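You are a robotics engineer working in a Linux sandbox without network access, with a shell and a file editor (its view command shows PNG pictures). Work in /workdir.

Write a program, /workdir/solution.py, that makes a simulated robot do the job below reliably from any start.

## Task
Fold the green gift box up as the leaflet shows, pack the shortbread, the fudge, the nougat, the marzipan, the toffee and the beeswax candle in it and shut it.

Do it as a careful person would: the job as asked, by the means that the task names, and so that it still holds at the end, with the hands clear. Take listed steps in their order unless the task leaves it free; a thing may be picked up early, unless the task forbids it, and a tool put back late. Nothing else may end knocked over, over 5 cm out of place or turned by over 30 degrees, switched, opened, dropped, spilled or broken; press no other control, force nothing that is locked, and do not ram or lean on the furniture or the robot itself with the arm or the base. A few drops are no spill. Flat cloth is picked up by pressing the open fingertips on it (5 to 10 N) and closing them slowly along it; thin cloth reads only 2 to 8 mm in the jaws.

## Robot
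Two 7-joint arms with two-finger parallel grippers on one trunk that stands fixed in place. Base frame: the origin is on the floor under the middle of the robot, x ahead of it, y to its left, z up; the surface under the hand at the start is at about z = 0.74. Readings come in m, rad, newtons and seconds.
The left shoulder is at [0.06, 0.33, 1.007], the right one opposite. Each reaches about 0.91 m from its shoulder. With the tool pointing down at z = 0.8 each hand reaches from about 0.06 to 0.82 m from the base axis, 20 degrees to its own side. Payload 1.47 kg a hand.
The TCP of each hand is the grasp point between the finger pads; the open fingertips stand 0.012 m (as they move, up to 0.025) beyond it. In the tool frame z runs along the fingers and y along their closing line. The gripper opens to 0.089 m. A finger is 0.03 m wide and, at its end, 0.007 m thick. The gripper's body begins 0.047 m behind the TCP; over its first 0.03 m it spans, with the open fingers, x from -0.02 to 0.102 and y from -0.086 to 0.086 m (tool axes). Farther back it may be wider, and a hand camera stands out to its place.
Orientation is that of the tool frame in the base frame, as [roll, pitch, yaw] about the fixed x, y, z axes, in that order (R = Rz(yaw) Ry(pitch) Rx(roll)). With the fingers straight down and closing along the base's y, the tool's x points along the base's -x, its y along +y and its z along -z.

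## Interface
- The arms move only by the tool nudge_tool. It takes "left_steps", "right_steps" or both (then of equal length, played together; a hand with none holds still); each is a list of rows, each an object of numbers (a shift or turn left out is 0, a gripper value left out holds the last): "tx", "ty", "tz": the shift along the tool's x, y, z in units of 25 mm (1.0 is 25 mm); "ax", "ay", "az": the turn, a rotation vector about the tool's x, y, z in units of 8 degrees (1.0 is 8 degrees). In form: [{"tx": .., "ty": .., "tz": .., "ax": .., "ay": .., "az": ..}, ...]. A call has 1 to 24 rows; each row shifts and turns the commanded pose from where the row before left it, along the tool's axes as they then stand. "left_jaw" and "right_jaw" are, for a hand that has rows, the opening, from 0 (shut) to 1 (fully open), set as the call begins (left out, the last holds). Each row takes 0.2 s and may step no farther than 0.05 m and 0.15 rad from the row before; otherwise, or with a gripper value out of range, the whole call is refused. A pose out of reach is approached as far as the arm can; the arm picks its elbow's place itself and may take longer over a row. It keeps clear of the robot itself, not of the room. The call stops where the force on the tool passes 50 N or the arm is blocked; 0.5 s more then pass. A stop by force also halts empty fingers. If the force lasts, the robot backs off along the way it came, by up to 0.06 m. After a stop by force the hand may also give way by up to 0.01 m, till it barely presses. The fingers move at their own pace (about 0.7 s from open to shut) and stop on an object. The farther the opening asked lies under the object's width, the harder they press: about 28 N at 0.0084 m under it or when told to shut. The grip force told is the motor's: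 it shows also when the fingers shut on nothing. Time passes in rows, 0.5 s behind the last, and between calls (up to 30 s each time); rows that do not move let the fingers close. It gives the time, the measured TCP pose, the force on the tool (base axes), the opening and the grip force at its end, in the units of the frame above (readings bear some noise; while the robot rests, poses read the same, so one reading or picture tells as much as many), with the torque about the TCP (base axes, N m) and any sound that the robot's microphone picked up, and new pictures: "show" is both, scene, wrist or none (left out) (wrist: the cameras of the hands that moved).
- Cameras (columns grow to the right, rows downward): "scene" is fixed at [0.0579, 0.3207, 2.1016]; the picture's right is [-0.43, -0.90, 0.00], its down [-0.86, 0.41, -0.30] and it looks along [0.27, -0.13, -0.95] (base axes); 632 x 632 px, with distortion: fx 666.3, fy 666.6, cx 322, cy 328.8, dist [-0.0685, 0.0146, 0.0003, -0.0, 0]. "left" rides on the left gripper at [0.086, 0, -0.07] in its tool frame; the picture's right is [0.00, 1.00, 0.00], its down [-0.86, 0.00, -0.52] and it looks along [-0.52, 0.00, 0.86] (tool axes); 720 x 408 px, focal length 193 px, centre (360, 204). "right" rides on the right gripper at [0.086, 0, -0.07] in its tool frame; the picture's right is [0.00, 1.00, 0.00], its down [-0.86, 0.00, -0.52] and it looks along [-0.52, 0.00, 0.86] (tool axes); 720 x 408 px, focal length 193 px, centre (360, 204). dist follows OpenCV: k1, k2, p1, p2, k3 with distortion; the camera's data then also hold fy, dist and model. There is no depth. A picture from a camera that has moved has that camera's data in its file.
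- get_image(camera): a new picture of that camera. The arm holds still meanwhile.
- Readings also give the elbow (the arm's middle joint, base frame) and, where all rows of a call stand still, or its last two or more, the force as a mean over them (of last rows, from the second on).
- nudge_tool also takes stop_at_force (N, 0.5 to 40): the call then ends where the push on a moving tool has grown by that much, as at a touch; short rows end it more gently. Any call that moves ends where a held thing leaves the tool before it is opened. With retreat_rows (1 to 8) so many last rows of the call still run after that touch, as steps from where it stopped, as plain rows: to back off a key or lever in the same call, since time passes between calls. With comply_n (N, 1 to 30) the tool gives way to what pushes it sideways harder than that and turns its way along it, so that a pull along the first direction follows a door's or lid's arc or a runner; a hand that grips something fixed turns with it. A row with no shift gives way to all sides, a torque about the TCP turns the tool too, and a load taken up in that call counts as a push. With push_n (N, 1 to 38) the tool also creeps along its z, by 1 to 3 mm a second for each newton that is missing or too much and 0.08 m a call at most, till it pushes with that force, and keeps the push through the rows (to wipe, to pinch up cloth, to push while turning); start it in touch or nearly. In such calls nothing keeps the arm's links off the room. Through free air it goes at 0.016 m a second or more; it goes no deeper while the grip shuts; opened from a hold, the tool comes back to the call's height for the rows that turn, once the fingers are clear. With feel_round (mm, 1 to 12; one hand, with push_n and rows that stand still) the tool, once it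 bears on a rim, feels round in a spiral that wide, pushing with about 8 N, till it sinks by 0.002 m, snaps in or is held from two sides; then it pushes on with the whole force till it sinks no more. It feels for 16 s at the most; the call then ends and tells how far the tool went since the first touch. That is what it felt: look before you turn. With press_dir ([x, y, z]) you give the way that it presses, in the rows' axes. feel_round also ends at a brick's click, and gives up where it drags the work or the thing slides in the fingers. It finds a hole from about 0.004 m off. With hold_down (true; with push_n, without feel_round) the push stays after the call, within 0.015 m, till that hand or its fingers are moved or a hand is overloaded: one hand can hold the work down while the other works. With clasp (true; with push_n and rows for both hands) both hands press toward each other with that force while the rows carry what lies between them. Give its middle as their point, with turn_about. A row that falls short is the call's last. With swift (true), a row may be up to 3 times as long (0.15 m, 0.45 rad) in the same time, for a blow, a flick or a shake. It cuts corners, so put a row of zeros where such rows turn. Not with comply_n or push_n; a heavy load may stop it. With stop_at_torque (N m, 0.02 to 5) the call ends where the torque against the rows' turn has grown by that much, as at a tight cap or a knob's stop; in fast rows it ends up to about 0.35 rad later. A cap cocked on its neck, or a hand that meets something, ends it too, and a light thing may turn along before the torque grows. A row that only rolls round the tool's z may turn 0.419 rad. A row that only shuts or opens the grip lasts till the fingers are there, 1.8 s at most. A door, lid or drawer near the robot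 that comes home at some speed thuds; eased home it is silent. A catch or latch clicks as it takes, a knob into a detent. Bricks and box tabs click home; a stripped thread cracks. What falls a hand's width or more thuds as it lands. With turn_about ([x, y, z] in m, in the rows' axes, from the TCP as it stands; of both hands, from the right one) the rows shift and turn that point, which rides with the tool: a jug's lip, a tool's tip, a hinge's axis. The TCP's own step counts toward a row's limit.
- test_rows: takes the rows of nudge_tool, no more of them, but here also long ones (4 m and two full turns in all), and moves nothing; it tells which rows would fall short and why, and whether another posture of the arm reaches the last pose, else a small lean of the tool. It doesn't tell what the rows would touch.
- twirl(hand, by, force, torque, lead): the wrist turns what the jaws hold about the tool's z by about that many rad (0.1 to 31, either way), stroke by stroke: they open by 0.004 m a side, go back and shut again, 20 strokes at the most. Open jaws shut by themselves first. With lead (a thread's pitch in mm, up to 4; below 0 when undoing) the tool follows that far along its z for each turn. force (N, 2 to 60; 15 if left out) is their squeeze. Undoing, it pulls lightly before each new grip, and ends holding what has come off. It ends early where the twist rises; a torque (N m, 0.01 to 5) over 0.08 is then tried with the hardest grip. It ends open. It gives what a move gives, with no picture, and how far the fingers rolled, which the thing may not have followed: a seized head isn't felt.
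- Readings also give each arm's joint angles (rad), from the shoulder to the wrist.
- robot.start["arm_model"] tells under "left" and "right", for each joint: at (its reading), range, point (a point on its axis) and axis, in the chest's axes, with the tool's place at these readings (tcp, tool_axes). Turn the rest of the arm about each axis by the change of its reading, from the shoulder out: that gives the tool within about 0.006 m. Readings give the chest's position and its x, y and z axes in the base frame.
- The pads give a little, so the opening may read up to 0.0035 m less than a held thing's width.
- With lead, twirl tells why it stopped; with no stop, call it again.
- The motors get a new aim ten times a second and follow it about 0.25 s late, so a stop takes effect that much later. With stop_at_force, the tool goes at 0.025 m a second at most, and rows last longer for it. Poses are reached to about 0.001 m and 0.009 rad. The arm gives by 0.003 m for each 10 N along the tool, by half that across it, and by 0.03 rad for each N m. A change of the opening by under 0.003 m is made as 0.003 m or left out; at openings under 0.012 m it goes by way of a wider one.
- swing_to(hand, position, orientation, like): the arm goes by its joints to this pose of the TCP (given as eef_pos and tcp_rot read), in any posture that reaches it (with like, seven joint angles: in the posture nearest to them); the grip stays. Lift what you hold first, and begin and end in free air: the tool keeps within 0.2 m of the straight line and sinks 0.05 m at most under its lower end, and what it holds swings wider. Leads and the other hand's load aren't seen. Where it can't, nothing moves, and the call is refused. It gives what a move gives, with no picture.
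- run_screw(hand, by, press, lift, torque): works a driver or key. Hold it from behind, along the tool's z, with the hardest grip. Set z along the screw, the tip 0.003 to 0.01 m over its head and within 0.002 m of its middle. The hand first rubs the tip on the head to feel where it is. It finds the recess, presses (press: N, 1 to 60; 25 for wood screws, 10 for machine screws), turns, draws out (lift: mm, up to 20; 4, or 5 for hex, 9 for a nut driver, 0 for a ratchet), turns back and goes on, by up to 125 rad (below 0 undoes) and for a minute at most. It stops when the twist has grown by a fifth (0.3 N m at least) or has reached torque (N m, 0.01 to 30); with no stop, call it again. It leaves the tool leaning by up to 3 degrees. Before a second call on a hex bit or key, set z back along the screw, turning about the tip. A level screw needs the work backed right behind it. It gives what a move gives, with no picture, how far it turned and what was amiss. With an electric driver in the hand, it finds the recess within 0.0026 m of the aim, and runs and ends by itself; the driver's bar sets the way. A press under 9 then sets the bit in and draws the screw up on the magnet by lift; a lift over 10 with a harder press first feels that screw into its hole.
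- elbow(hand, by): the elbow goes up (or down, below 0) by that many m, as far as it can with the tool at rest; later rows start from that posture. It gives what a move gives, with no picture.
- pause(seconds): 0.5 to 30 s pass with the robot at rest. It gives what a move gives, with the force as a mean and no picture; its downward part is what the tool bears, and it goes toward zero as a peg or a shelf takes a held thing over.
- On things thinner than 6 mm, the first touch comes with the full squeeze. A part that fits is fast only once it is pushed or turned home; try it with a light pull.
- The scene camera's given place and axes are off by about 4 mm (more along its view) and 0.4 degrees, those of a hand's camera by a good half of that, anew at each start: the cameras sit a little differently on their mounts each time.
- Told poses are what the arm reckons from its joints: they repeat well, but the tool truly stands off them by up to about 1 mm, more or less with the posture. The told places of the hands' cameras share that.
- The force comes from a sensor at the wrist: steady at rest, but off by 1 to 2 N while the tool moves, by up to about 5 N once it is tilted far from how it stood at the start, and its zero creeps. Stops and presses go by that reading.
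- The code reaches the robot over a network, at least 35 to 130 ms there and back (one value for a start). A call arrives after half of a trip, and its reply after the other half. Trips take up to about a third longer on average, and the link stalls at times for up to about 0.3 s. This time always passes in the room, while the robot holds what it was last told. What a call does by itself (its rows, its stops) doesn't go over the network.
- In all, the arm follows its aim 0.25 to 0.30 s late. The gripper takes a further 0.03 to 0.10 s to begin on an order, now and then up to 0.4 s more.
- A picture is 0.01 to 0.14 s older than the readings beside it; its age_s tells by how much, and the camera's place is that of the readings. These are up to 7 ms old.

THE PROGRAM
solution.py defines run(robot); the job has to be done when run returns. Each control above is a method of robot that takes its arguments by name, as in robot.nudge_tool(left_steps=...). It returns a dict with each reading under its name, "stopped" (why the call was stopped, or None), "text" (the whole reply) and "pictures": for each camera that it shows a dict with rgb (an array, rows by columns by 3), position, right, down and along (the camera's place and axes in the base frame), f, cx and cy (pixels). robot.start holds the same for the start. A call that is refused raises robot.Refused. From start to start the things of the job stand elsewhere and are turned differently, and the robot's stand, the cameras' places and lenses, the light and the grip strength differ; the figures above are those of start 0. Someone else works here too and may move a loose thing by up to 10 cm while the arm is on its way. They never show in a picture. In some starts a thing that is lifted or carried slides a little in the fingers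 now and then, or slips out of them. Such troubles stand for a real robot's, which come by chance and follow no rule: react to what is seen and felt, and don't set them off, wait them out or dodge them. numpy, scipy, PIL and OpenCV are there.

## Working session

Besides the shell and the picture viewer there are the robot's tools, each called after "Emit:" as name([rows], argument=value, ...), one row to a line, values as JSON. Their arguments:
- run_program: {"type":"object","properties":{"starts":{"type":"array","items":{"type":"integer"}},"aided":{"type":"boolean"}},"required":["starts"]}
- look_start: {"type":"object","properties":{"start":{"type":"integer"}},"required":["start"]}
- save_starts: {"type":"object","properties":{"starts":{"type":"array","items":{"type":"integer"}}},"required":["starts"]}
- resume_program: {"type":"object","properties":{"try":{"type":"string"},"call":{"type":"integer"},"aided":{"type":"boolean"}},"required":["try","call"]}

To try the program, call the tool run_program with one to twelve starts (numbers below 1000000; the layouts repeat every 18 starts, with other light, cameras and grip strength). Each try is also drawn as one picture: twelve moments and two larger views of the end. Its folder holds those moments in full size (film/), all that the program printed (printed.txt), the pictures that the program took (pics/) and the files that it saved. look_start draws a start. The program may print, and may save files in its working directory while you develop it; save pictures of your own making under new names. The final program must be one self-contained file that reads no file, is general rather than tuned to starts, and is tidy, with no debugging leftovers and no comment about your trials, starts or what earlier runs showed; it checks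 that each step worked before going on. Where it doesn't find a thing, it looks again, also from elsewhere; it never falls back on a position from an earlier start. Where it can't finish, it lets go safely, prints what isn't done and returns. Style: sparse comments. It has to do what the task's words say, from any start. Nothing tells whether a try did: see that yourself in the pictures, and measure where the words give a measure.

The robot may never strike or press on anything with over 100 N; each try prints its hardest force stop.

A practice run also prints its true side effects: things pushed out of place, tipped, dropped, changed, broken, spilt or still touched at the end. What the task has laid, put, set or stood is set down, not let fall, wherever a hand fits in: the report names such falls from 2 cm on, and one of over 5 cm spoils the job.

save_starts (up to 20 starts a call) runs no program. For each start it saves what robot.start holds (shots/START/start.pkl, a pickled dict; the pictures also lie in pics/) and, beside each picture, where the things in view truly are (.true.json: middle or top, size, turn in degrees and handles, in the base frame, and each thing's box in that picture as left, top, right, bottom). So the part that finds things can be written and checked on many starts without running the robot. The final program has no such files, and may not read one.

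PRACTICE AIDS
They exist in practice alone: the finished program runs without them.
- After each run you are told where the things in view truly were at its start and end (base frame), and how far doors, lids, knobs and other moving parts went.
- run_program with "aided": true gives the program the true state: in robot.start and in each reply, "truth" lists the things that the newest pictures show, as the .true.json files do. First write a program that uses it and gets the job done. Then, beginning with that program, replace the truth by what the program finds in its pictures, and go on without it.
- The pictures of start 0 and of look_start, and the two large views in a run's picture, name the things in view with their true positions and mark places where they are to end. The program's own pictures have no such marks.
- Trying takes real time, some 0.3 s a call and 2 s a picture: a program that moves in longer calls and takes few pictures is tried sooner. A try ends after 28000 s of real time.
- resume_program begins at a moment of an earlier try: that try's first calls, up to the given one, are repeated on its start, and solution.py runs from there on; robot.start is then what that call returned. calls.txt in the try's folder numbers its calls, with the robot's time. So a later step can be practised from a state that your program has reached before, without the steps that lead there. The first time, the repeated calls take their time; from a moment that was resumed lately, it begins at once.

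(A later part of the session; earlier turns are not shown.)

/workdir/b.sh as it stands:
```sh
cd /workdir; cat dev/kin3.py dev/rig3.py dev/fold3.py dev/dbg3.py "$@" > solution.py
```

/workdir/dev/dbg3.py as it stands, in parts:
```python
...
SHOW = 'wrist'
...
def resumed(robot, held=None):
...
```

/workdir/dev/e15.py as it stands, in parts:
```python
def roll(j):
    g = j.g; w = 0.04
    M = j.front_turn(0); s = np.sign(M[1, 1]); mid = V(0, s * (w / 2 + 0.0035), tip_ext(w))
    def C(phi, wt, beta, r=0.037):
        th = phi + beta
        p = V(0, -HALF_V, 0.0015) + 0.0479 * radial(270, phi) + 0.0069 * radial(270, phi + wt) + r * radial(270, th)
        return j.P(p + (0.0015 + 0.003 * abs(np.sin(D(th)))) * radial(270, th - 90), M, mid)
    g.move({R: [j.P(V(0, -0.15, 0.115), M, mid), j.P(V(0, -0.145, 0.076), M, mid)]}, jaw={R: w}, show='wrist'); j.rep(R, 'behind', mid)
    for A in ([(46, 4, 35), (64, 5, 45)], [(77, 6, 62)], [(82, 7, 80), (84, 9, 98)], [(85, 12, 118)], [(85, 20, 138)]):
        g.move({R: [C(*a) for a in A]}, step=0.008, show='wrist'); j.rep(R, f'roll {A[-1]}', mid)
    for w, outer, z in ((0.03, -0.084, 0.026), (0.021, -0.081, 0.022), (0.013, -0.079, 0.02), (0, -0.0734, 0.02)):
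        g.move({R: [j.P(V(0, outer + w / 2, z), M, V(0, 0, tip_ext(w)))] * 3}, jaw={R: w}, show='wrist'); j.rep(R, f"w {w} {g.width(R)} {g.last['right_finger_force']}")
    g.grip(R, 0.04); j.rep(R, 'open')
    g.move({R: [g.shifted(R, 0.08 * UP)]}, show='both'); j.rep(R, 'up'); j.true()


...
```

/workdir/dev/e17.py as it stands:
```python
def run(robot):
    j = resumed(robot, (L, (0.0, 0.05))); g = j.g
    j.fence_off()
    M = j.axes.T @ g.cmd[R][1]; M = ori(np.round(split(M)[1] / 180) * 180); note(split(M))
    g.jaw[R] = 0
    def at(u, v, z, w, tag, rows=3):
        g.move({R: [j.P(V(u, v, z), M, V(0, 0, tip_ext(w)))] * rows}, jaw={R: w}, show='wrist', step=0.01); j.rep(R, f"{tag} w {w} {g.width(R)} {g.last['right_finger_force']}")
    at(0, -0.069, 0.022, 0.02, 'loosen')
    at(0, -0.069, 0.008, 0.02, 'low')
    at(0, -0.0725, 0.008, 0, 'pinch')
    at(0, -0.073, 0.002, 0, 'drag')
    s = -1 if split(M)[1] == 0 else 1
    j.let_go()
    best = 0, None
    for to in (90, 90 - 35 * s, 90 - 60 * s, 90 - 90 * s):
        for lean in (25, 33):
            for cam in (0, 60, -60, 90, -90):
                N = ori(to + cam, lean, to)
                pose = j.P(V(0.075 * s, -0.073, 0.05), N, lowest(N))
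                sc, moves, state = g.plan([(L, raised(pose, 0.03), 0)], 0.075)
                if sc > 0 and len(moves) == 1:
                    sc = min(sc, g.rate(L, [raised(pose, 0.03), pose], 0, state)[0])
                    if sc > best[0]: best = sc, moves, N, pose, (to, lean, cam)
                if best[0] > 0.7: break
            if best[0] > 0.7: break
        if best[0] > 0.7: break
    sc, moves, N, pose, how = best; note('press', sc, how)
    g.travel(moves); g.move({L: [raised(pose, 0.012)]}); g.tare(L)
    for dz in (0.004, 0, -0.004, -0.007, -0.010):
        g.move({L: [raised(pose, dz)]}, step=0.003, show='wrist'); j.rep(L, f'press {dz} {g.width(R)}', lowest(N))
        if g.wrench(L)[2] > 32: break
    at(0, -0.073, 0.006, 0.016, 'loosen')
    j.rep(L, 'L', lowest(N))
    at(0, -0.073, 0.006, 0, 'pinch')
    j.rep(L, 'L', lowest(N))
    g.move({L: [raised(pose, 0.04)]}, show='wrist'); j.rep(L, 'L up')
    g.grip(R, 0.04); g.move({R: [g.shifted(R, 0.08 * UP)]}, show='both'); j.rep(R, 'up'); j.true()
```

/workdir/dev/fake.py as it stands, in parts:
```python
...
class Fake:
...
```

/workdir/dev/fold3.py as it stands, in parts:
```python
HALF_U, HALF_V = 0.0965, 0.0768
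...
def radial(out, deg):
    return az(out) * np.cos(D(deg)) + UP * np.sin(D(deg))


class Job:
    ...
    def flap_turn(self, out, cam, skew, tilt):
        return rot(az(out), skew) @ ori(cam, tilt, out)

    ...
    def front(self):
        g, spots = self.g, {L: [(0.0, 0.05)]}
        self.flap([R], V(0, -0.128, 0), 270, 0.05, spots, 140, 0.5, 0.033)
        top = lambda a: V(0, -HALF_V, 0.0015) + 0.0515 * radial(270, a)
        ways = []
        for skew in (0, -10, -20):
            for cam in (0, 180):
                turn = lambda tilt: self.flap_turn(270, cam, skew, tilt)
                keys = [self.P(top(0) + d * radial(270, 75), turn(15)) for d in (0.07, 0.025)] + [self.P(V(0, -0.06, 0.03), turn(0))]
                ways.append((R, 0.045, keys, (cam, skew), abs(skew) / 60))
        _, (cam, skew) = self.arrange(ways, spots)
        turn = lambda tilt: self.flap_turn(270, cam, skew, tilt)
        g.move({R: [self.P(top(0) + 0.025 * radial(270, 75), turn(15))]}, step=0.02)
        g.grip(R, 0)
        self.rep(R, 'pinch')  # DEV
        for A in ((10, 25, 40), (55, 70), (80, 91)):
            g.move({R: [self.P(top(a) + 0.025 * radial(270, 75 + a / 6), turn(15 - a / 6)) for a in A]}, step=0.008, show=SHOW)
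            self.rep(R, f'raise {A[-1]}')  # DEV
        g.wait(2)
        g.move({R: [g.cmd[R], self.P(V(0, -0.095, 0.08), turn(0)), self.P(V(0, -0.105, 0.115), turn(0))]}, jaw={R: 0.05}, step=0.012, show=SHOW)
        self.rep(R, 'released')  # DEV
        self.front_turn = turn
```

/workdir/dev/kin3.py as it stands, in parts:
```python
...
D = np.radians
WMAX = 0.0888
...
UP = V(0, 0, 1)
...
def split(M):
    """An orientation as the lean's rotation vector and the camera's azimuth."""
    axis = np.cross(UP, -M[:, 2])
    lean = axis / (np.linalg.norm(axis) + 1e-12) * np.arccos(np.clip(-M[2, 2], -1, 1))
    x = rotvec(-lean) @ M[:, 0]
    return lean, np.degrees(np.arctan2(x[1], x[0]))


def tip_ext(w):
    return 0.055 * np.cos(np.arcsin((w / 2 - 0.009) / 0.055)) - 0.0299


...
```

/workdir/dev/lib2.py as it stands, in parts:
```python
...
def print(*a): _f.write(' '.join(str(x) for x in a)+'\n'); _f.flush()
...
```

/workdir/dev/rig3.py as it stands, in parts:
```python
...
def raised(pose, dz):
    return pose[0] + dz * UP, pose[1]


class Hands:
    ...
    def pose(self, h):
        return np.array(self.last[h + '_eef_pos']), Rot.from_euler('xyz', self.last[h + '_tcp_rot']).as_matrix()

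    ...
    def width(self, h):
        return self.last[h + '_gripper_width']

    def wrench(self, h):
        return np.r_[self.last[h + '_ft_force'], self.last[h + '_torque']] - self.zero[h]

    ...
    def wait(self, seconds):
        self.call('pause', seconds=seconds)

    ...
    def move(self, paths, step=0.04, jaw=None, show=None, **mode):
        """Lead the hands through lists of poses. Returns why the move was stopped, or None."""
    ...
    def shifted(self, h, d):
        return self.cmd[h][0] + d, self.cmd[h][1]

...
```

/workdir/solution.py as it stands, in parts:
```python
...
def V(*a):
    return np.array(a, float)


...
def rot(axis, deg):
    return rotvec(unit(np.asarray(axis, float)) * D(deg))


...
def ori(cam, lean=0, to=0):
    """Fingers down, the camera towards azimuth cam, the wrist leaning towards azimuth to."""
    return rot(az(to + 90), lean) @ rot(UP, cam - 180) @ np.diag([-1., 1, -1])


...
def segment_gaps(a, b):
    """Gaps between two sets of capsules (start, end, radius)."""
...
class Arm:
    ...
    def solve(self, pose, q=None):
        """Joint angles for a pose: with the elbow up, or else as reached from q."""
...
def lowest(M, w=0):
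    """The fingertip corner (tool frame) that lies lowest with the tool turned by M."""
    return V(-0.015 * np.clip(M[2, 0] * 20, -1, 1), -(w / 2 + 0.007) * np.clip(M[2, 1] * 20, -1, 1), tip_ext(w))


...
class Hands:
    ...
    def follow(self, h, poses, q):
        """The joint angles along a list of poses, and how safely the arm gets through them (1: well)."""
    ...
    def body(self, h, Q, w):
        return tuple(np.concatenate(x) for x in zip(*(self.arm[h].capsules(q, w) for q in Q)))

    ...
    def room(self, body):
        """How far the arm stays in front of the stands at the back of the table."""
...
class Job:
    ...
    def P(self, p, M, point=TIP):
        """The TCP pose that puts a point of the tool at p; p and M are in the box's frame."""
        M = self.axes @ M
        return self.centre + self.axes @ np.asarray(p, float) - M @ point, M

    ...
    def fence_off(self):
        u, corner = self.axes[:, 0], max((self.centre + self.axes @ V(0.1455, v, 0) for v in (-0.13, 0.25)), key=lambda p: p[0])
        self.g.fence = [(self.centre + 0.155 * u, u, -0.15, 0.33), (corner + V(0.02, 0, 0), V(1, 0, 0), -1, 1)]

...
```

Emit:
resume_program(try="024_start3", call=97, aided=true)

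```text
start 3: the program crashed; ended at 203 s after 8 calls; force stops 0; side effects: gift box front is still touched; gift box inner is still touched; picture: runs/025_start3/film.png
truly, at the start (base frame, m): green gift box middle [0.421, 0.12, 0.741], turned 6.0 degrees; shortbread middle [0.309, -0.157, 0.75], turned 174.0 degrees; green gift box inside top [0.421, 0.122, 0.743], turned 6.0 degrees; fudge middle [0.313, -0.075, 0.75], turned -84.0 degrees; nougat middle [0.259, -0.07, 0.75], turned -96.0 degrees; marzipan middle [0.376, -0.163, 0.749], turned 100.0 degrees; toffee middle [0.414, -0.238, 0.749], turned -97.0 degrees; beeswax candle middle [0.287, -0.229, 0.75], turned 101.0 degrees; orange flat plug middle [0.403, -0.343, 0.745], turned -95.0 degrees; brushroll leaflet middle [0.652, -0.2, 0.873], turned 85.0 degrees; orange round plug middle [0.4, -0.389, 0.746], turned -95.0 degrees; orange charging lead middle [0.303, -0.358, 0.742]; green gift box left side middle [0.301, 0.108, 0.741], turned to -0.0 degrees (shut 90.0, open 0.0); green gift box front wall middle [0.431, 0.02, 0.741], turned to -0.0 degrees (shut 90.0, open 0.0); green gift box left front ear middle [0.311, 0.006, 0.741], turned to -0.0 degrees (shut 90.0, open 0.0); green gift box inner wall middle [0.437, -0.034, 0.741], turned to -0.0 degrees (shut 90.0, open 0.0)
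truly, at the end (base frame, m): green gift box middle [0.388, 0.117, 0.742], turned 7.0 degrees; shortbread middle [0.309, -0.157, 0.75], turned 174.0 degrees; green gift box inside top [0.388, 0.119, 0.743], turned 7.0 degrees; fudge middle [0.306, -0.078, 0.75], turned -76.0 degrees; nougat middle [0.259, -0.07, 0.75], turned -96.0 degrees; marzipan middle [0.376, -0.163, 0.749], turned 100.0 degrees; toffee middle [0.414, -0.238, 0.749], turned -97.0 degrees; beeswax candle middle [0.287, -0.229, 0.75], turned 101.0 degrees; green gift box inner wall middle [0.397, 0.047, 0.769], turned to 120.0 degrees (shut 90.0, open 0.0); green gift box front wall middle [0.397, 0.041, 0.766], turned to 90.5 degrees (shut 90.0, open 0.0); green gift box wall top middle [0.397, 0.044, 0.791], turned to 59.4 degrees (shut 90.0, open 0.0); green gift box right front ear middle [0.465, 0.052, 0.767], turned to 90.0 degrees (shut 90.0, open 0.0); green gift box left front ear middle [0.329, 0.036, 0.767], turned to 90.0 degrees (shut 90.0, open 0.0); green gift box right back ear middle [0.449, 0.2, 0.767], turned to 84.8 degrees (shut 90.0, open 0.0); green gift box left back ear middle [0.309, 0.185, 0.767], turned to 81.3 degrees (shut 90.0, open 0.0); green gift box back wall middle [0.376, 0.217, 0.742], turned to -0.1 degrees (shut 90.0, open 0.0)
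truly, parts that move: green gift box left side turns from 90 (shut) to 0 (open) degrees: -0 at the start, -0 to 159.8 on the way, 78 at the end; green gift box front wall turns from 90 (shut) to 0 (open) degrees: -0 at the start, -0 to 90.6 on the way, 90.5 at the end; green gift box left front ear turns from 90 (shut) to 0 (open) degrees: -0 at the start, -74.8 to 158 on the way, 90 at the end; green gift box inner wall turns from 90 (shut) to 0 (open) degrees: -0 at the start, -0.4 to 125.9 on the way, 120 at the end; green gift box back wall turns from 90 (shut) to 0 (open) degrees: -0 at the start, -0.1 to -0 on the way, -0.1 at the end; green gift box lid turns from 90 (shut) to 0 (open) degrees: 0 at the start, 0 to 0.1 on the way, 0 at the end; green gift box right back ear turns from 90 (shut) to 0 (open) degrees: 0 at the start, -71.2 to 161.6 on the way, 84.8 at the end; green gift box left back ear turns from 90 (shut) to 0 (open) degrees: 0 at the start, -74.8 to 159.9 on the way, 81.3 at the end
Traceback (most recent call last):
  File "solution.py", line 728, in run
    sc, moves, N, pose, how = best; note('press', sc, how)
    ^^^^^^^^^^^^^^^^^^^^^^^
ValueError: not enough values to unpack (expected 5, got 2)
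```

```bash
cd /workdir; cut -c1-220 runs/025_start3/log.txt
```

```text
(array([ 0., -0.,  0.]), np.float64(7.016709298534876e-15))
#1 loosen w 0.02 0.0208 1.3 t=196.5 r p=[  0.2 -68.   23.7] F=[0.3 2.2 1.8]  wt=33 iw=122 fw=90 rfe=90 lfe=90 rbe=85 lbe=81
#2 low w 0.02 0.0205 1.3 t=198.4 r p=[  1.  -67.7  11.6] F=[0.8 2.1 4. ]  iw=124 fw=90 wt=38 rfe=90 lfe=90 rbe=85 lbe=81 rs=87
#3 pinch w 0 0.0093 24.3 t=200.2 r p=[  1.  -73.4   8.8] F=[0.5 0.2 2. ]  iw=122 fw=91 wt=57 rfe=90 lfe=90 rbe=85 lbe=81
#4 drag w 0 0.0093 24.2 t=201.4 r p=[  0.9 -73.4   8.7] F=[-2.8 -2.7 13.6]  iw=121 fw=91 wt=59 rfe=90 lfe=90 rbe=85 lbe=81
```

```bash
cd /workdir; cat > dev/t4.py <<'E'
import sys,os; sys.path.insert(0,'/workdir/dev'); os.makedirs('/tmp/dry/x',exist_ok=True); os.chdir('/tmp/dry/x')
exec(open('/workdir/solution.py').read())
import fake
def one(i):
    f=fake.Fake(i); j=Job(f); g=j.g; j.true(); j.fence_off(); j.centre=j.centre-0.033*j.axes[:,0]
    out=[]
    for cam,uR,tilt in ((0,-0.05,0),(0,-0.05,12),(0,-0.03,20),(180,-0.02,0),(180,0.05,-12),(0,0.02,0)):
        M=rot(V(0,-1,0),tilt)@ori(cam); pose=j.P(V(uR,-0.0734,0.008),M)
        q=g.arm[R].solve(pose)
        if q is None or g.follow(R,[pose],q)[1]<0.3: out.append('   --   '); continue
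        B=g.body(R,[q],0.01); best=[]
        uL=0.08 if uR<0 else -0.08
        for to in (90,55,20,125,160,-15):
            for lean in (15,25,35):
                for c in (0,45,-45,90,-90):
                    N=ori(to+c,lean,to); p=j.P(V(uL,-0.073,0.05),N,lowest(N)); ql=g.arm[L].solve(p)
                    if ql is None or g.follow(L,[p],ql)[1]<0.6: continue
                    b=g.body(L,[ql],0)
                    if g.room(b)<0.003: continue
                    best.append((segment_gaps(B,b).min(),to,lean,c))
        best.sort(reverse=True)
        out.append('%2.0f/%2d/%d'%(best[0][0]*1000,sum(b[0]>0.02 for b in best),max([b[0] for b in best if b[2]<=25]+[0])*1000) if best else 'none')
    return i,np.round(j.centre[:2],2),round(np.degrees(np.arctan2(j.axes[1,0],j.axes[0,0]))),out
from multiprocessing import Pool
with Pool(2) as p:
    for r in p.imap(one,range(18)): print(*r)
E
export OMP_NUM_THREADS=1; time python dev/t4.py
```

```text
0 [0.43 0.27] -1 ['14/ 0/7', '40/24/34', '41/18/32', '42/18/28', '34/ 7/27', '31/ 4/16']
1 [0.47 0.13] -3 ['14/ 0/7', '40/19/34', '41/13/32', '42/13/28', '22/ 2/21', '16/ 0/9']
2 [0.33 0.21] 9 ['14/ 0/7', '40/24/34', '42/18/32', '42/18/28', '34/ 3/34', '30/ 2/28']
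3 [0.39 0.12] 6 ['14/ 0/7', '40/24/34', '41/18/32', '42/18/28', '40/12/34', '42/10/28']
4 [0.36 0.25] -6 ['14/ 0/7', '40/24/34', '42/18/32', '42/18/28', '21/ 1/17', '16/ 0/7']
5 [0.55 0.2 ] 29 ['14/ 0/7', '40/18/34', '41/12/32', '42/12/28', '   --   ', '   --   ']
6 [0.45 0.21] 16 ['14/ 0/7', '40/24/34', '42/18/32', '42/18/28', '40/12/34', '42/10/28']
7 [0.32 0.17] -2 ['14/ 0/7', '40/24/34', '42/18/32', '42/18/28', '40/ 9/34', '42/ 7/28']
8 [0.39 0.05] 3 ['14/ 0/7', '40/24/34', '42/18/32', '42/18/28', '40/12/34', '42/10/28']
9 [0.54 0.23] 6 ['14/ 0/7', '40/19/34', '41/13/32', '42/13/28', '   --   ', '42/ 8/16']
10 [0.33 0.18] -4 ['14/ 0/7', '40/24/34', '42/18/32', '42/18/28', '40/ 4/21', '42/ 2/9']
11 [0.54 0.19] 34 ['14/ 0/7', '40/19/34', '41/13/32', '42/13/28', '   --   ', '31/ 4/7']
12 [0.46 0.21] -12 ['14/ 0/7', '40/24/34', '42/18/32', '42/18/28', '38/ 8/27', '40/ 5/16']
13 [0.4 0.2] 33 ['14/ 0/7', '40/24/34', '42/18/32', '42/18/28', '31/ 8/30', '34/ 7/22']
14 [0.44 0.21] -7 ['14/ 0/7', '40/24/34', '42/18/32', '42/18/28', '34/ 7/27', '31/ 4/16']
15 [0.42 0.09] -24 ['14/ 0/7', '40/24/34', '42/18/32', '42/16/28', '38/11/27', '40/ 8/16']
16 [0.52 0.21] 0 ['14/ 0/7', '40/19/34', '41/13/32', '42/13/28', '   --   ', '42/ 9/16']
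17 [0.37 0.23] 2 ['14/ 0/7', '40/24/34', '42/18/32', '42/18/28', '22/ 2/21', '16/ 0/9']
real	0m6.101s
user	0m10.579s
sys	0m0.234s
```

```bash
cd /workdir; python - <<'E'
s=open('dev/e17.py').read()
s=s.replace("""    at(0, -0.069, 0.008, 0.02, 'low')
    at(0, -0.0725, 0.008, 0, 'pinch')
    at(0, -0.073, 0.002, 0, 'drag')
    s = -1 if split(M)[1] == 0 else 1
""","""    M = rot(V(0, -1, 0), 12) @ M
    at(-0.05, -0.069, 0.011, 0.02, 'low')
    at(-0.05, -0.0725, 0.011, 0, 'pinch')
    at(-0.05, -0.0725, 0.011, 0.0125, 'pinch')
    s = 1
""").replace("at(0, -0.073, 0.006,","at(-0.05, -0.073, 0.011,").replace("V(0.075 * s","V(0.08 * s").replace("(90, 90 - 35 * s, 90 - 60 * s, 90 - 90 * s)","(55, 20, 90)")
open('dev/e17.py','w').write(s)
E
sh b.sh dev/e17.py
```

```text
(no output)
```

Emit:
resume_program(try="024_start3", call=97, aided=true)

```text
start 3: the program ran to its end; ended at 217 s after 20 calls; force stops 0; side effects: gift box front is still touched; gift box inner is still touched; picture: runs/026_start3/film.png
truly, at the start (base frame, m): green gift box middle [0.421, 0.12, 0.741], turned 6.0 degrees; shortbread middle [0.309, -0.157, 0.75], turned 174.0 degrees; green gift box inside top [0.421, 0.122, 0.743], turned 6.0 degrees; fudge middle [0.313, -0.075, 0.75], turned -84.0 degrees; nougat middle [0.259, -0.07, 0.75], turned -96.0 degrees; marzipan middle [0.376, -0.163, 0.749], turned 100.0 degrees; toffee middle [0.414, -0.238, 0.749], turned -97.0 degrees; beeswax candle middle [0.287, -0.229, 0.75], turned 101.0 degrees; orange flat plug middle [0.403, -0.343, 0.745], turned -95.0 degrees; brushroll leaflet middle [0.652, -0.2, 0.873], turned 85.0 degrees; orange round plug middle [0.4, -0.389, 0.746], turned -95.0 degrees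; orange charging lead middle [0.303, -0.358, 0.742]; green gift box left side middle [0.301, 0.108, 0.741], turned to -0.0 degrees (shut 90.0, open 0.0); green gift box front wall middle [0.431, 0.02, 0.741], turned to -0.0 degrees (shut 90.0, open 0.0); green gift box left front ear middle [0.311, 0.006, 0.741], turned to -0.0 degrees (shut 90.0, open 0.0); green gift box inner wall middle [0.437, -0.034, 0.741], turned to -0.0 degrees (shut 90.0, open 0.0)
truly, at the end (base frame, m): green gift box middle [0.383, 0.099, 0.799], turned 6.0 degrees; shortbread middle [0.309, -0.157, 0.75], turned 174.0 degrees; green gift box inside top [0.383, 0.1, 0.8], turned 6.0 degrees; fudge middle [0.306, -0.078, 0.75], turned -76.0 degrees; nougat middle [0.259, -0.07, 0.75], turned -96.0 degrees; marzipan middle [0.376, -0.163, 0.749], turned 100.0 degrees; toffee middle [0.414, -0.238, 0.749], turned -97.0 degrees; beeswax candle middle [0.287, -0.229, 0.75], turned 101.0 degrees; green gift box inner wall middle [0.401, 0.045, 0.841], turned to 95.1 degrees (shut 90.0, open 0.0); green gift box front wall middle [0.4, 0.024, 0.83], turned to 84.6 degrees (shut 90.0, open 0.0); green gift box wall top middle [0.407, 0.027, 0.855], turned to 41.6 degrees (shut 90.0, open 0.0); green gift box left side middle [0.296, 0.092, 0.849], turned to 88.4 degrees (shut 90.0, open 0.0); green gift box right side middle [0.482, 0.112, 0.795], turned to 88.4 degrees (shut 90.0, open 0.0); green gift box left back ear middle [0.311, 0.171, 0.835], turned to 81.1 degrees (shut 90.0, open 0.0); green gift box right back ear middle [0.446, 0.184, 0.795], turned to 84.6 degrees (shut 90.0, open 0.0); green gift box back wall middle [0.369, 0.198, 0.789], turned to 0.9 degrees (shut 90.0,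 open 0.0)
truly, parts that move: green gift box left side turns from 90 (shut) to 0 (open) degrees: -0 at the start, -0 to 88.4 on the way, 88.4 at the end; green gift box front wall turns from 90 (shut) to 0 (open) degrees: -0 at the start, -0 to 90.7 on the way, 84.6 at the end; green gift box left front ear turns from 90 (shut) to 0 (open) degrees: -0 at the start, -0 to 90 on the way, 89.9 at the end; green gift box inner wall turns from 90 (shut) to 0 (open) degrees: -0 at the start, -0 to 125 on the way, 95.1 at the end; green gift box wall top turns from 90 (shut) to 0 (open) degrees: 37.8 at the start, 33.1 to 65.9 on the way, 41.6 at the end; green gift box back wall turns from 90 (shut) to 0 (open) degrees: 0 at the start, -1 to 0.9 on the way, 0.9 at the end; green gift box right front ear turns from 90 (shut) to 0 (open) degrees: 89.9 at the start, 89.6 to 89.9 on the way, 89.9 at the end; green gift box right back ear turns from 90 (shut) to 0 (open) degrees: 84.8 at the start, 84.6 to 84.8 on the way, 84.6 at the end
```

```bash
cd /workdir; cut -c1-220 runs/026_start3/log.txt
```

```text
(array([ 0., -0.,  0.]), np.float64(7.016709298534876e-15))
#1 loosen w 0.02 0.0205 1.7 t=196.4 r p=[ -0.1 -67.8  23.1] F=[-0.4  2.4  1.1]  wt=33 iw=123 fw=90 rfe=90 lfe=90 rbe=85 lbe=81
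#2 low w 0.02 0.0208 3.0 t=198.7 r p=[-47.1 -67.6  14.7] F=[3.3 2.  3.9]  lfe=90 iw=125 wt=37 fw=90 rbe=85 lbe=81 ls=88 rs=88
#3 pinch w 0 0.0096 24.8 t=199.9 r p=[-47.8 -73.1  12.6] F=[2.1 0.6 2.6]  lfe=90 iw=124 fw=91 wt=54 rbe=85 lbe=81 ls=88 rs=88
#4 pinch w 0.0125 0.0134 2.9 t=201.6 r p=[-49.6 -71.1  11.9] F=[ 1.9  3.6 -0.7]  lfe=90 iw=122 fw=90 wt=51 rbe=85 lbe=81 ls=88 rs=88
press 0.7466518120787448 (55, 25, 0)
#8 press 0.004 0.0141 t=207.1 l p=[ 79.9 -73.6  54.3] F=[-0.  -0.2  0.5]  iw=121 fw=90 wt=52 ls=88 rs=88 lbe=81 rbe=85
#9 press 0 0.0141 t=208.1 l p=[ 80.  -74.   53.9] F=[-2.6  1.6  7.9]  iw=121 fw=90 wt=52 ls=88 rs=88 lbe=81 rbe=85
#10 press -0.004 0.0134 t=209.2 l p=[ 80.2 -74.   53.7] F=[-4.   2.  13.4]  iw=121 fw=90 wt=52 ls=88 rs=88 lbe=81 rbe=85
#11 press -0.007 0.0134 t=210.0 l p=[ 80.5 -74.6  53.6] F=[-5.9  2.6 19.2]  iw=120 fw=90 wt=53 ls=88 rs=88 lbe=81 rbe=85 bw=-1
#12 press -0.01 0.0131 t=210.8 l p=[ 80.9 -74.8  53.5] F=[-7.8  3.5 24.8]  iw=118 fw=90 wt=56 ls=88 rs=88 lbe=81 rbe=85 bw=-1
#13 loosen w 0.016 0.0166 1.9 t=212.1 r p=[-50.1 -73.9  12.1] F=[ 1.5 -0.4  0.3]  iw=110 fw=89 wt=60 ls=88 rs=88 lbe=81 rbe=85
#13 L t=212.1 l p=[ 81.2 -75.1  53.2] F=[-7.   2.5 23.9]  iw=110 fw=89 wt=60 ls=88 rs=88 lbe=81 rbe=85
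#14 pinch w 0 0.0093 28.0 t=213.7 r p=[-49.6 -74.3  11.7] F=[-0.1 -1.9  2.1]  iw=114 fw=90 wt=66 ls=88 rs=88 lbe=81 rbe=85
#14 L t=213.7 l p=[ 81.8 -74.1  52.4] F=[-6.2  4.3 23.1]  iw=114 fw=90 wt=66 ls=88 rs=88 lbe=81 rbe=85
#15 L up t=214.8 l p=[ 72.2 -84.6  97. ] F=[ 0.2  0.2 -0.1]  iw=114 fw=90 wt=66 ls=88 rs=88 lbe=81 rbe=85
#17 up t=217.4 r p=[-49.9 -74.3  90.7] F=[-1.  -1.1 -0.3]  iw=95 fw=85 wt=42 ls=88 rs=88 lbe=81 rbe=85 bw=1
box moved [ -8.3 -18.1   0. ] 6.0 17 [0.382, 0.098, 0.799]
```

```bash
cd /workdir; grep -E "^#7[3-7]" runs/024_start3/log.txt | cut -c1-150; cat > dev/e18.py <<'E'


def raise_front(j, cam, skew):
    g = j.g
    top = lambda a: V(0, -HALF_V, 0.0015) + 0.0515 * radial(270, a)
    turn = lambda tilt: j.flap_turn(270, cam, skew, tilt)
    hold = lambda a, tilt: j.P(top(a) + 0.024 * radial(270, 90 - tilt), turn(tilt))
    p, M = hold(0, 24)
    g.move({R: [(p - 0.04 * M[:, 2], M)] * 2 + [(p, M)]}, jaw={R: WMAX}, step=0.02, show=SHOW); j.rep(R, 'round')
    g.move({R: [g.cmd[R]] * 4}, jaw={R: 0}, show=SHOW); j.rep(R, f'pinch {g.width(R)}')
    for A in ((10, 25, 40), (55, 70), (80, 90)):
        g.move({R: [hold(a, 24 - a / 3) for a in A]}, step=0.008, show=SHOW); j.rep(R, f'raise {A[-1]}')
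    g.wait(1)
    g.move({R: [g.cmd[R], j.P(V(0, -0.095, 0.08), turn(0)), j.P(V(0, -0.105, 0.115), turn(0))]}, jaw={R: 0.05}, step=0.012, show=SHOW); j.rep(R, 'released')
    j.front_turn = turn


def roll(j):
    g = j.g; w = 0.04
    M = j.front_turn(0); s = np.sign(M[1, 1]); mid = V(0, s * (w / 2 + 0.0035), tip_ext(w))
    def C(phi, wt, beta, r):
        th = phi + beta
        p = V(0, -HALF_V, 0.0015) + 0.0479 * radial(270, phi) + 0.0069 * radial(270, phi + wt) + r * radial(270, th)
        return j.P(p + (0.0015 + 0.003 * abs(np.sin(D(th)))) * radial(270, th - 90), M, mid)
    g.move({R: [j.P(V(0, -0.155, 0.115), M, mid), j.P(V(0, -0.15, 0.066), M, mid)]}, jaw={R: w}, show='wrist'); j.rep(R, 'behind', mid)
    for A in ([(46, 4, 24, 0.028), (64, 6, 36, 0.028)], [(79, 9, 52, 0.028)], [(85, 25, 78, 0.029)], [(87, 48, 100, 0.031)], [(88, 70, 122, 0.033)], [(88, 85, 140, 0.035)]):
        g.move({R: [C(*a) for a in A]}, step=0.008, show='wrist'); j.rep(R, f'roll {A[-1]}', mid)
    for w, outer, z in ((0.03, -0.081, 0.018), (0.021, -0.079, 0.012), (0.014, -0.0785, 0.009), (0, -0.0734, 0.009)):
        g.move({R: [j.P(V(0, outer + w / 2, z), M, V(0, 0, tip_ext(w)))] * 3}, jaw={R: w}, show='wrist'); j.rep(R, f"w {w} {g.width(R)} {g.last['right_finger_force']}")
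    g.move({R: [g.cmd[R]] * 3}, jaw={R: 0.03}, show='wrist'); j.rep(R, 'open')
    g.move({R: [g.shifted(R, 0.08 * UP)]}, show='both'); j.rep(R, 'up'); j.true()


def run(robot):
    j = resumed(robot, (L, (0.0, 0.05))); g = j.g
    M = j.axes.T @ g.cmd[R][1]; cam = np.round(split(M)[1] / 180) * 180
    raise_front(j, cam, 0); j.true()
    roll(j)
E
sh b.sh dev/e18.py
```

```text
#73 a42 t=155.7 r p=[   0.3 -164.6   30.7] F=[  2.2 -12.8   4.8]  iw=20 wt=19 rbe=85 lbe=81 rfe=79 lfe=80
#74 a72 t=156.9 r p=[   0.2 -141.7   46.4] F=[ 1.7 -7.3 11. ]  iw=60 wt=15 rbe=85 lbe=81 rfe=79 lfe=80
#75 off t=158.6 r p=[  -0.6 -180.9   62.3] F=[-0.2  0.2 -0.4]  iw=26 rbe=85 lbe=81 wt=4 rs=80 ls=78
#77 over t=162.8 r p=[   0.7 -111.8   21.8] F=[-0.1 -3.9  1.6]  iw=126 wt=17 fw=4 rbe=85 lbe=81 rfe=79 lfe=80
```

Emit:
resume_program(try="024_start3", call=75, aided=true)

```text
start 3: the program ran to its end; ended at 192 s after 23 calls; force stops 1, the hardest at 50 N; side effects: gift box is still touched; picture: runs/027_start3/film.png
truly, at the start (base frame, m): green gift box middle [0.421, 0.12, 0.741], turned 6.0 degrees; shortbread middle [0.309, -0.157, 0.75], turned 174.0 degrees; green gift box inside top [0.421, 0.122, 0.743], turned 6.0 degrees; fudge middle [0.313, -0.075, 0.75], turned -84.0 degrees; nougat middle [0.259, -0.07, 0.75], turned -96.0 degrees; marzipan middle [0.376, -0.163, 0.749], turned 100.0 degrees; toffee middle [0.414, -0.238, 0.749], turned -97.0 degrees; beeswax candle middle [0.287, -0.229, 0.75], turned 101.0 degrees; orange flat plug middle [0.403, -0.343, 0.745], turned -95.0 degrees; brushroll leaflet middle [0.652, -0.2, 0.873], turned 85.0 degrees; orange round plug middle [0.4, -0.389, 0.746], turned -95.0 degrees;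 orange charging lead middle [0.303, -0.358, 0.742]; green gift box left side middle [0.301, 0.108, 0.741], turned to -0.0 degrees (shut 90.0, open 0.0); green gift box front wall middle [0.431, 0.02, 0.741], turned to -0.0 degrees (shut 90.0, open 0.0); green gift box left front ear middle [0.311, 0.006, 0.741], turned to -0.0 degrees (shut 90.0, open 0.0); green gift box inner wall middle [0.437, -0.034, 0.741], turned to -0.0 degrees (shut 90.0, open 0.0)
truly, at the end (base frame, m): green gift box middle [0.389, 0.118, 0.741], turned 7.0 degrees; shortbread middle [0.309, -0.157, 0.75], turned 174.0 degrees; green gift box inside top [0.389, 0.12, 0.743], turned 7.0 degrees; fudge middle [0.306, -0.078, 0.75], turned -76.0 degrees; nougat middle [0.259, -0.07, 0.75], turned -96.0 degrees; marzipan middle [0.376, -0.163, 0.749], turned 100.0 degrees; toffee middle [0.414, -0.238, 0.749], turned -97.0 degrees; beeswax candle middle [0.287, -0.229, 0.75], turned 101.0 degrees; green gift box inner wall middle [0.402, 0.009, 0.805], turned to 46.5 degrees (shut 90.0, open 0.0); green gift box back wall middle [0.377, 0.218, 0.741], turned to 0.0 degrees (shut 90.0, open 0.0); green gift box right back ear middle [0.454, 0.202, 0.77], turned to 84.7 degrees (shut 90.0, open 0.0); green gift box left back ear middle [0.305, 0.186, 0.77], turned to 81.1 degrees (shut 90.0, open 0.0); green gift box wall top middle [0.402, 0.007, 0.779], turned to 6.0 degrees (shut 90.0, open 0.0); green gift box front wall middle [0.4, 0.026, 0.759], turned to 46.3 degrees (shut 90.0, open 0.0); green gift box right front ear middle [0.471, 0.049, 0.77], turned to 78.7 degrees (shut 90.0, open 0.0); green gift box left front ear middle [0.326, 0.032, 0.77], turned to 80.6 degrees (shut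 90.0, open 0.0)
truly, parts that move: green gift box left side turns from 90 (shut) to 0 (open) degrees: -0 at the start, -0 to 159.8 on the way, 78 at the end; green gift box front wall turns from 90 (shut) to 0 (open) degrees: -0 at the start, -0 to 91 on the way, 46.3 at the end; green gift box left front ear turns from 90 (shut) to 0 (open) degrees: -0 at the start, -74.8 to 158 on the way, 80.6 at the end; green gift box inner wall turns from 90 (shut) to 0 (open) degrees: -0 at the start, -0 to 85.8 on the way, 46.5 at the end; green gift box back wall turns from 90 (shut) to 0 (open) degrees: -0 at the start, -0 to 0.9 on the way, 0 at the end; green gift box lid turns from 90 (shut) to 0 (open) degrees: 0 at the start, 0 to 0.1 on the way, 0 at the end; green gift box right back ear turns from 90 (shut) to 0 (open) degrees: 0 at the start, -71.2 to 161.6 on the way, 84.7 at the end; green gift box left back ear turns from 90 (shut) to 0 (open) degrees: 0 at the start, -74.8 to 159.9 on the way, 81.1 at the end
```

```bash
cd /workdir; cut -c1-220 runs/027_start3/log.txt
```

```text
#1 round t=160.7 r p=[   0.3 -137.5   23.1] F=[ 0.1  0.5 -0.2]  iw=26 wt=4 rbe=85 lbe=81 rfe=79 lfe=80 rs=80
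#2 pinch 0.0032 t=162.8 r p=[   0.5 -137.3   23.2] F=[ 1.1  2.7 -0.5]  iw=47 wt=13 fw=6 rbe=85 lbe=81 rfe=79 lfe=80 rs=80
#3 raise 40 t=165.0 r p=[  -0.6 -121.1   54.8] F=[-1.4  1.4 -5.3]  iw=30 wt=9 fw=40 rbe=85 lbe=81 rfe=79 lfe=80
#4 raise 70 t=166.8 r p=[  0.  -95.6  71.6] F=[-0.6 -1.9 -5.3]  iw=16 wt=4 bw=1 fw=69 rbe=85 lbe=81 rfe=84 lfe=84
#5 raise 90 t=168.3 r p=[  0.3 -76.   74.2] F=[-0.7 -4.2 -5.6]  iw=7 wt=2 bw=1 fw=88 rbe=85 lbe=81 rfe=89 lfe=89
#7 released t=172.7 r p=[   0.1 -104.7  114. ] F=[-0.2  0.  -0.4]  iw=24 rbe=85 lbe=81 wt=6 rs=80 ls=78 fw=46
box moved [0. 0. 0.] 7.0 0 [0.388, 0.117, 0.741]
#8 behind t=174.2 r p=[   0.4 -149.4   65.3] F=[-0.4 -0.1  0.2]  iw=24 wt=6 rbe=85 lbe=81 fw=46 rs=80 ls=78
#9 roll (64, 6, 36, 0.028) t=176.2 r p=[  0.  -98.6  78. ] F=[-0.9 -1.1  0. ]  iw=26 wt=7 rbe=85 lbe=81 fw=70 rs=80 rfe=85
#10 roll (79, 9, 52, 0.028) t=177.6 r p=[  0.  -70.2  78.2] F=[ 0.3 -1.4  0.2]  iw=31 wt=8 fw=86 rbe=85 lbe=81 rfe=89 lfe=89
#11 roll (85, 25, 78, 0.029) t=178.9 r p=[  0.3 -49.8  67.2] F=[-1.  -1.   3.1]  iw=46 wt=14 fw=91 rbe=85 lbe=81 rfe=93 lfe=93
#12 roll (87, 48, 100, 0.031) t=180.1 r p=[  0.3 -39.1  55.5] F=[-1.2  1.1  5.9]  iw=59 wt=18 fw=88 rbe=85 lbe=81 rfe=90 lfe=90
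#13 roll (88, 70, 122, 0.033) t=181.8 r p=[  1.5 -38.7  42.6] F=[ 0.3 -0.2  7.4]  iw=71 wt=17 fw=88 rbe=85 rfe=90 lbe=81 lfe=90
#14 roll (88, 85, 140, 0.035) t=182.8 r p=[  1.6 -39.8  33.1] F=[-0.   2.9  8.8]  iw=80 wt=16 fw=88 rfe=89 rbe=85 lfe=89 lbe=81
#15 w 0.03 0.0355 9.5 t=184.0 r p=[  2.6 -67.7  24.5] F=[-3.  -9.4 16.1]  wt=11 iw=70 fw=91 rfe=93 lfe=93 rbe=85 lbe=81
#16 w 0.021 0.0333 15.1 t=185.8 r p=[  3.3 -69.5  21.1] F=[-2.9 -8.5 18. ]  wt=12 iw=77 fw=91 rfe=92 lfe=92 rbe=85 lbe=81
#17 w 0.014 0.032 11.4 t=187.0 r p=[  3.5 -70.8  17.6] F=[-1.9 -6.3 16.5]  wt=12 fw=89 iw=84 rfe=90 lfe=90 rbe=85 lbe=81
#18 w 0 0.032 11.1 t=188.3 r p=[  3.4 -71.4  16.5] F=[-1.4 -4.  14.9]  wt=12 fw=89 iw=86 rfe=89 lfe=89 rbe=85 lbe=81
   stopped: stopped in row 1 (right hand): the held thing left the tool; the commanded pose is now the measured one
#19 open t=190.3 r p=[  4.  -69.6  23.3] F=[-0.8 -1.9  5.3]  wt=12 iw=73 fw=91 rfe=92 lfe=92 rbe=85 lbe=81
   stopped: stopped in row 2 (left hand): the force on the tool passed its limit at 50 N (the readings are from after the stop); the commanded pose is now the mea
#20 up t=191.5 r p=[  4.1 -68.9  83.1] F=[-0.3 -0.5  2. ]  iw=47 wt=6 rbe=85 lbe=81 fw=46 rfe=79 lfe=81
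box moved [1.1 0.9 0. ] 7.0 0 [0.389, 0.118, 0.741]
```

```bash
cd /workdir; python - <<'E'
s=open('dev/e17.py').read()
a=s.index("    for dz in (0.004"); 
s=s[:a]+'''    for dz, dv in ((0.004, 0), (-0.003, 0.001), (-0.008, 0.003), (-0.012, 0.005), (-0.015, 0.006), (-0.017, 0.007)):
        g.move({L: [(pose[0] + dz * UP + dv * j.axes[:, 1], pose[1])]}, step=0.003, show='wrist'); j.rep(L, f'press {dz} {g.width(R)}', lowest(N))
        if g.wrench(L)[2] > 37: break
    for k in range(3):
        at(-0.05, -0.0715, 0.011, 0.016, 'loosen')
        j.rep(L, 'L', lowest(N))
        at(-0.05, -0.073, 0.011, 0, 'pinch')
        j.rep(L, 'L', lowest(N))
    g.move({L: [raised(pose, 0.04)]}, show='wrist'); j.rep(L, 'L up')
    g.move({R: [g.cmd[R]] * 3}, jaw={R: 0.03}, show='both'); j.rep(R, 'open')
'''
s=s.replace("V(0.08 * s, -0.073, 0.05)","V(0.08 * s, -0.0715, 0.05)").replace("(55, 20, 90)","(10, 30, 55)")
open('dev/e17.py','w').write(s)
E
sh b.sh dev/e17.py
```

```text
(no output)
```

Emit:
resume_program(try="024_start3", call=97, aided=true)

```text
start 3: the program ran to its end; ended at 226 s after 24 calls; force stops 0; side effects: none; picture: runs/028_start3/film.png
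truly, at the start (base frame, m): green gift box middle [0.421, 0.12, 0.741], turned 6.0 degrees; shortbread middle [0.309, -0.157, 0.75], turned 174.0 degrees; green gift box inside top [0.421, 0.122, 0.743], turned 6.0 degrees; fudge middle [0.313, -0.075, 0.75], turned -84.0 degrees; nougat middle [0.259, -0.07, 0.75], turned -96.0 degrees; marzipan middle [0.376, -0.163, 0.749], turned 100.0 degrees; toffee middle [0.414, -0.238, 0.749], turned -97.0 degrees; beeswax candle middle [0.287, -0.229, 0.75], turned 101.0 degrees; orange flat plug middle [0.403, -0.343, 0.745], turned -95.0 degrees; brushroll leaflet middle [0.652, -0.2, 0.873], turned 85.0 degrees; orange round plug middle [0.4, -0.389, 0.746], turned -95.0 degrees; orange charging lead middle [0.303, -0.358, 0.742]; green gift box left side middle [0.301, 0.108, 0.741], turned to -0.0 degrees (shut 90.0, open 0.0); green gift box front wall middle [0.431, 0.02, 0.741], turned to -0.0 degrees (shut 90.0, open 0.0); green gift box left front ear middle [0.311, 0.006, 0.741], turned to -0.0 degrees (shut 90.0, open 0.0); green gift box inner wall middle [0.437, -0.034, 0.741], turned to -0.0 degrees (shut 90.0, open 0.0)
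truly, at the end (base frame, m): green gift box middle [0.389, 0.116, 0.742], turned 7.0 degrees; shortbread middle [0.309, -0.157, 0.75], turned 174.0 degrees; green gift box inside top [0.389, 0.118, 0.743], turned 7.0 degrees; fudge middle [0.306, -0.078, 0.75], turned -76.0 degrees; nougat middle [0.259, -0.07, 0.75], turned -96.0 degrees; marzipan middle [0.376, -0.163, 0.749], turned 100.0 degrees; toffee middle [0.414, -0.238, 0.749], turned -97.0 degrees; beeswax candle middle [0.287, -0.229, 0.75], turned 101.0 degrees; green gift box inner wall middle [0.397, 0.047, 0.766], turned to 90.4 degrees (shut 90.0, open 0.0); green gift box front wall middle [0.398, 0.04, 0.766], turned to 89.4 degrees (shut 90.0, open 0.0); green gift box wall top middle [0.398, 0.043, 0.79], turned to 88.7 degrees (shut 90.0, open 0.0); green gift box left side middle [0.293, 0.104, 0.766], turned to 89.2 degrees (shut 90.0, open 0.0); green gift box right front ear middle [0.465, 0.051, 0.766], turned to 89.6 degrees (shut 90.0, open 0.0); green gift box right side middle [0.485, 0.128, 0.766], turned to 89.2 degrees (shut 90.0, open 0.0); green gift box left back ear middle [0.31, 0.184, 0.766], turned to 81.1 degrees (shut 90.0, open 0.0); green gift box right back ear middle [0.449, 0.2, 0.766], turned to 84.7 degrees (shut 90.0, open 0.0)
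truly, parts that move: green gift box left side turns from 90 (shut) to 0 (open) degrees: -0 at the start, -0 to 89.2 on the way, 89.2 at the end; green gift box front wall turns from 90 (shut) to 0 (open) degrees: -0 at the start, -0 to 90.7 on the way, 89.4 at the end; green gift box left front ear turns from 90 (shut) to 0 (open) degrees: -0 at the start, -0 to 90 on the way, 89.8 at the end; green gift box inner wall turns from 90 (shut) to 0 (open) degrees: -0 at the start, -0 to 125.5 on the way, 90.4 at the end; green gift box wall top turns from 90 (shut) to 0 (open) degrees: 37.8 at the start, 32.7 to 90.3 on the way, 88.7 at the end; green gift box back wall turns from 90 (shut) to 0 (open) degrees: 0 at the start, -0.1 to 0 on the way, -0 at the end; green gift box right front ear turns from 90 (shut) to 0 (open) degrees: 89.9 at the start, 89.6 to 90 on the way, 89.6 at the end; green gift box right back ear turns from 90 (shut) to 0 (open) degrees: 84.8 at the start, 84.7 to 84.8 on the way, 84.7 at the end
```

```bash
cd /workdir; cut -c1-150 runs/028_start3/log.txt
```

```text
(array([ 0., -0.,  0.]), np.float64(7.016709298534876e-15))
#1 loosen w 0.02 0.0208 1.1 t=196.4 r p=[  0.2 -67.8  23.6] F=[0.4 2.2 1.8]  wt=33 iw=122 fw=90 rfe=90 lfe=90 rbe=85 lbe=81
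#2 low w 0.02 0.0211 2.1 t=198.7 r p=[-48.4 -67.5  14.2] F=[2.5 3.  2.6]  lfe=90 iw=126 fw=90 wt=36 rbe=85 lbe=81 ls=88 rs=88
#3 pinch w 0 0.0096 27.5 t=199.9 r p=[-48.8 -73.2  12.6] F=[ 1.3 -0.2  3.2]  lfe=90 iw=124 fw=91 wt=55 rbe=85 lbe=81 ls=88 rs=88
#4 pinch w 0.0125 0.0128 1.8 t=201.4 r p=[-49.7 -71.6  12.4] F=[1.7 2.5 1.3]  lfe=90 iw=120 fw=90 wt=54 rbe=85 lbe=81 ls=88 rs=88
press 0.8341442329336379 (10, 25, -60)
#8 press 0.004 0.0134 t=210.5 l p=[ 80.2 -72.5  54.5] F=[0.1 0.2 0.2]  iw=120 fw=90 wt=53 rfe=90 ls=88 rs=88 rbe=85 lbe=81
#9 press -0.003 0.0131 t=211.8 l p=[ 80.4 -71.7  52.1] F=[-1.5  1.9  9.5]  iw=120 fw=90 rfe=90 wt=53 rs=88 ls=88 rbe=85 lbe=81
#10 press -0.008 0.0131 t=212.8 l p=[ 80.6 -71.7  51.8] F=[-4.8  1.8 17.5]  iw=120 fw=90 rfe=90 wt=54 rs=88 ls=88 rbe=85 lbe=81
#11 press -0.012 0.0128 t=213.8 l p=[ 80.5 -71.3  50.4] F=[-5.6  0.4 22.6]  iw=106 rfe=90 fw=90 wt=70 rs=88 ls=88 rbe=85 lbe=81
#12 press -0.015 0.0128 t=214.9 l p=[ 80.6 -71.5  50.3] F=[-7.8  1.4 28.7]  iw=106 rfe=90 fw=90 wt=70 rs=88 ls=88 rbe=85 lbe=81
#13 press -0.017 0.0128 t=215.7 l p=[ 80.7 -71.5  50.2] F=[-8.8  0.3 32.2]  iw=106 rfe=90 fw=90 wt=70 rs=88 ls=88 rbe=85 lbe=81
#14 loosen w 0.016 0.0157 0.0 t=217.0 r p=[-50.7 -72.5  12. ] F=[-0.4 -0.7  0.2]  rfe=90 iw=105 fw=90 wt=70 rs=88 ls=88 rbe=85 lbe=81
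#14 L t=217.0 l p=[ 80.8 -71.5  50.2] F=[-8.6  0.4 31.9]  rfe=90 iw=105 fw=90 wt=70 rs=88 ls=88 rbe=85 lbe=81
#15 pinch w 0 0.0096 28.2 t=218.2 r p=[-50.1 -74.1  12. ] F=[-0.3 -1.6  3.6]  rfe=90 iw=108 fw=90 wt=72 rs=88 ls=88 rbe=85 lbe=81
#15 L t=218.2 l p=[ 81.1 -71.1  50.1] F=[-7.8  1.  31.5]  rfe=90 iw=108 fw=90 wt=72 rs=88 ls=88 rbe=85 lbe=81
   | heard: click, click
#16 loosen w 0.016 0.0163 0.0 t=219.5 r p=[-50.5 -72.2  12.4] F=[-0.6 -0.4  0.4]  rfe=90 iw=95 fw=90 wt=85 rs=89 ls=89 rbe=85 lbe=81
#16 L t=219.5 l p=[ 81.6 -70.1  48.6] F=[-7.1  1.1 28.8]  rfe=90 iw=95 fw=90 wt=85 rs=89 ls=89 rbe=85 lbe=81
#17 pinch w 0 0.0096 28.0 t=220.7 r p=[-50.  -74.4  12. ] F=[-2.1 -2.4  4.6]  rfe=90 iw=94 fw=90 wt=87 rs=89 ls=89 rbe=85 lbe=81
#17 L t=220.7 l p=[ 82.1 -70.3  48.4] F=[-6.1  0.3 28. ]  rfe=90 iw=94 fw=90 wt=87 rs=89 ls=89 rbe=85 lbe=81
#18 loosen w 0.016 0.0163 0.1 t=221.9 r p=[-50.3 -72.4  12.2] F=[-0.4 -0.7  0.3]  rfe=90 iw=91 fw=90 wt=89 rs=89 ls=89 rbe=85 lbe=81
#18 L t=221.9 l p=[ 82.1 -69.9  48.1] F=[-5.8  0.8 27.7]  rfe=90 iw=91 fw=90 wt=89 rs=89 ls=89 rbe=85 lbe=81
#19 pinch w 0 0.0096 28.2 t=223.2 r p=[-50.1 -74.4  11.9] F=[-1.2 -0.5  1. ]  rfe=90 iw=90 fw=90 wt=90 rs=89 ls=89 rbe=85 lbe=81
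#19 L t=223.2 l p=[ 82.1 -70.5  48.2] F=[-5.9  0.3 27.4]  rfe=90 iw=90 fw=90 wt=90 rs=89 ls=89 rbe=85 lbe=81
#20 L up t=224.2 l p=[ 67.  -65.1  96.5] F=[ 0.1 -0.  -0.2]  iw=90 fw=90 wt=90 ls=89 rfe=90 rs=89 lbe=81 rbe=85
#21 open t=226.1 r p=[-49.7 -73.9  11.7] F=[-0.7 -0.4  0.3]  iw=90 fw=89 wt=89 ls=89 rfe=90 rs=89 lbe=81 rbe=85
```

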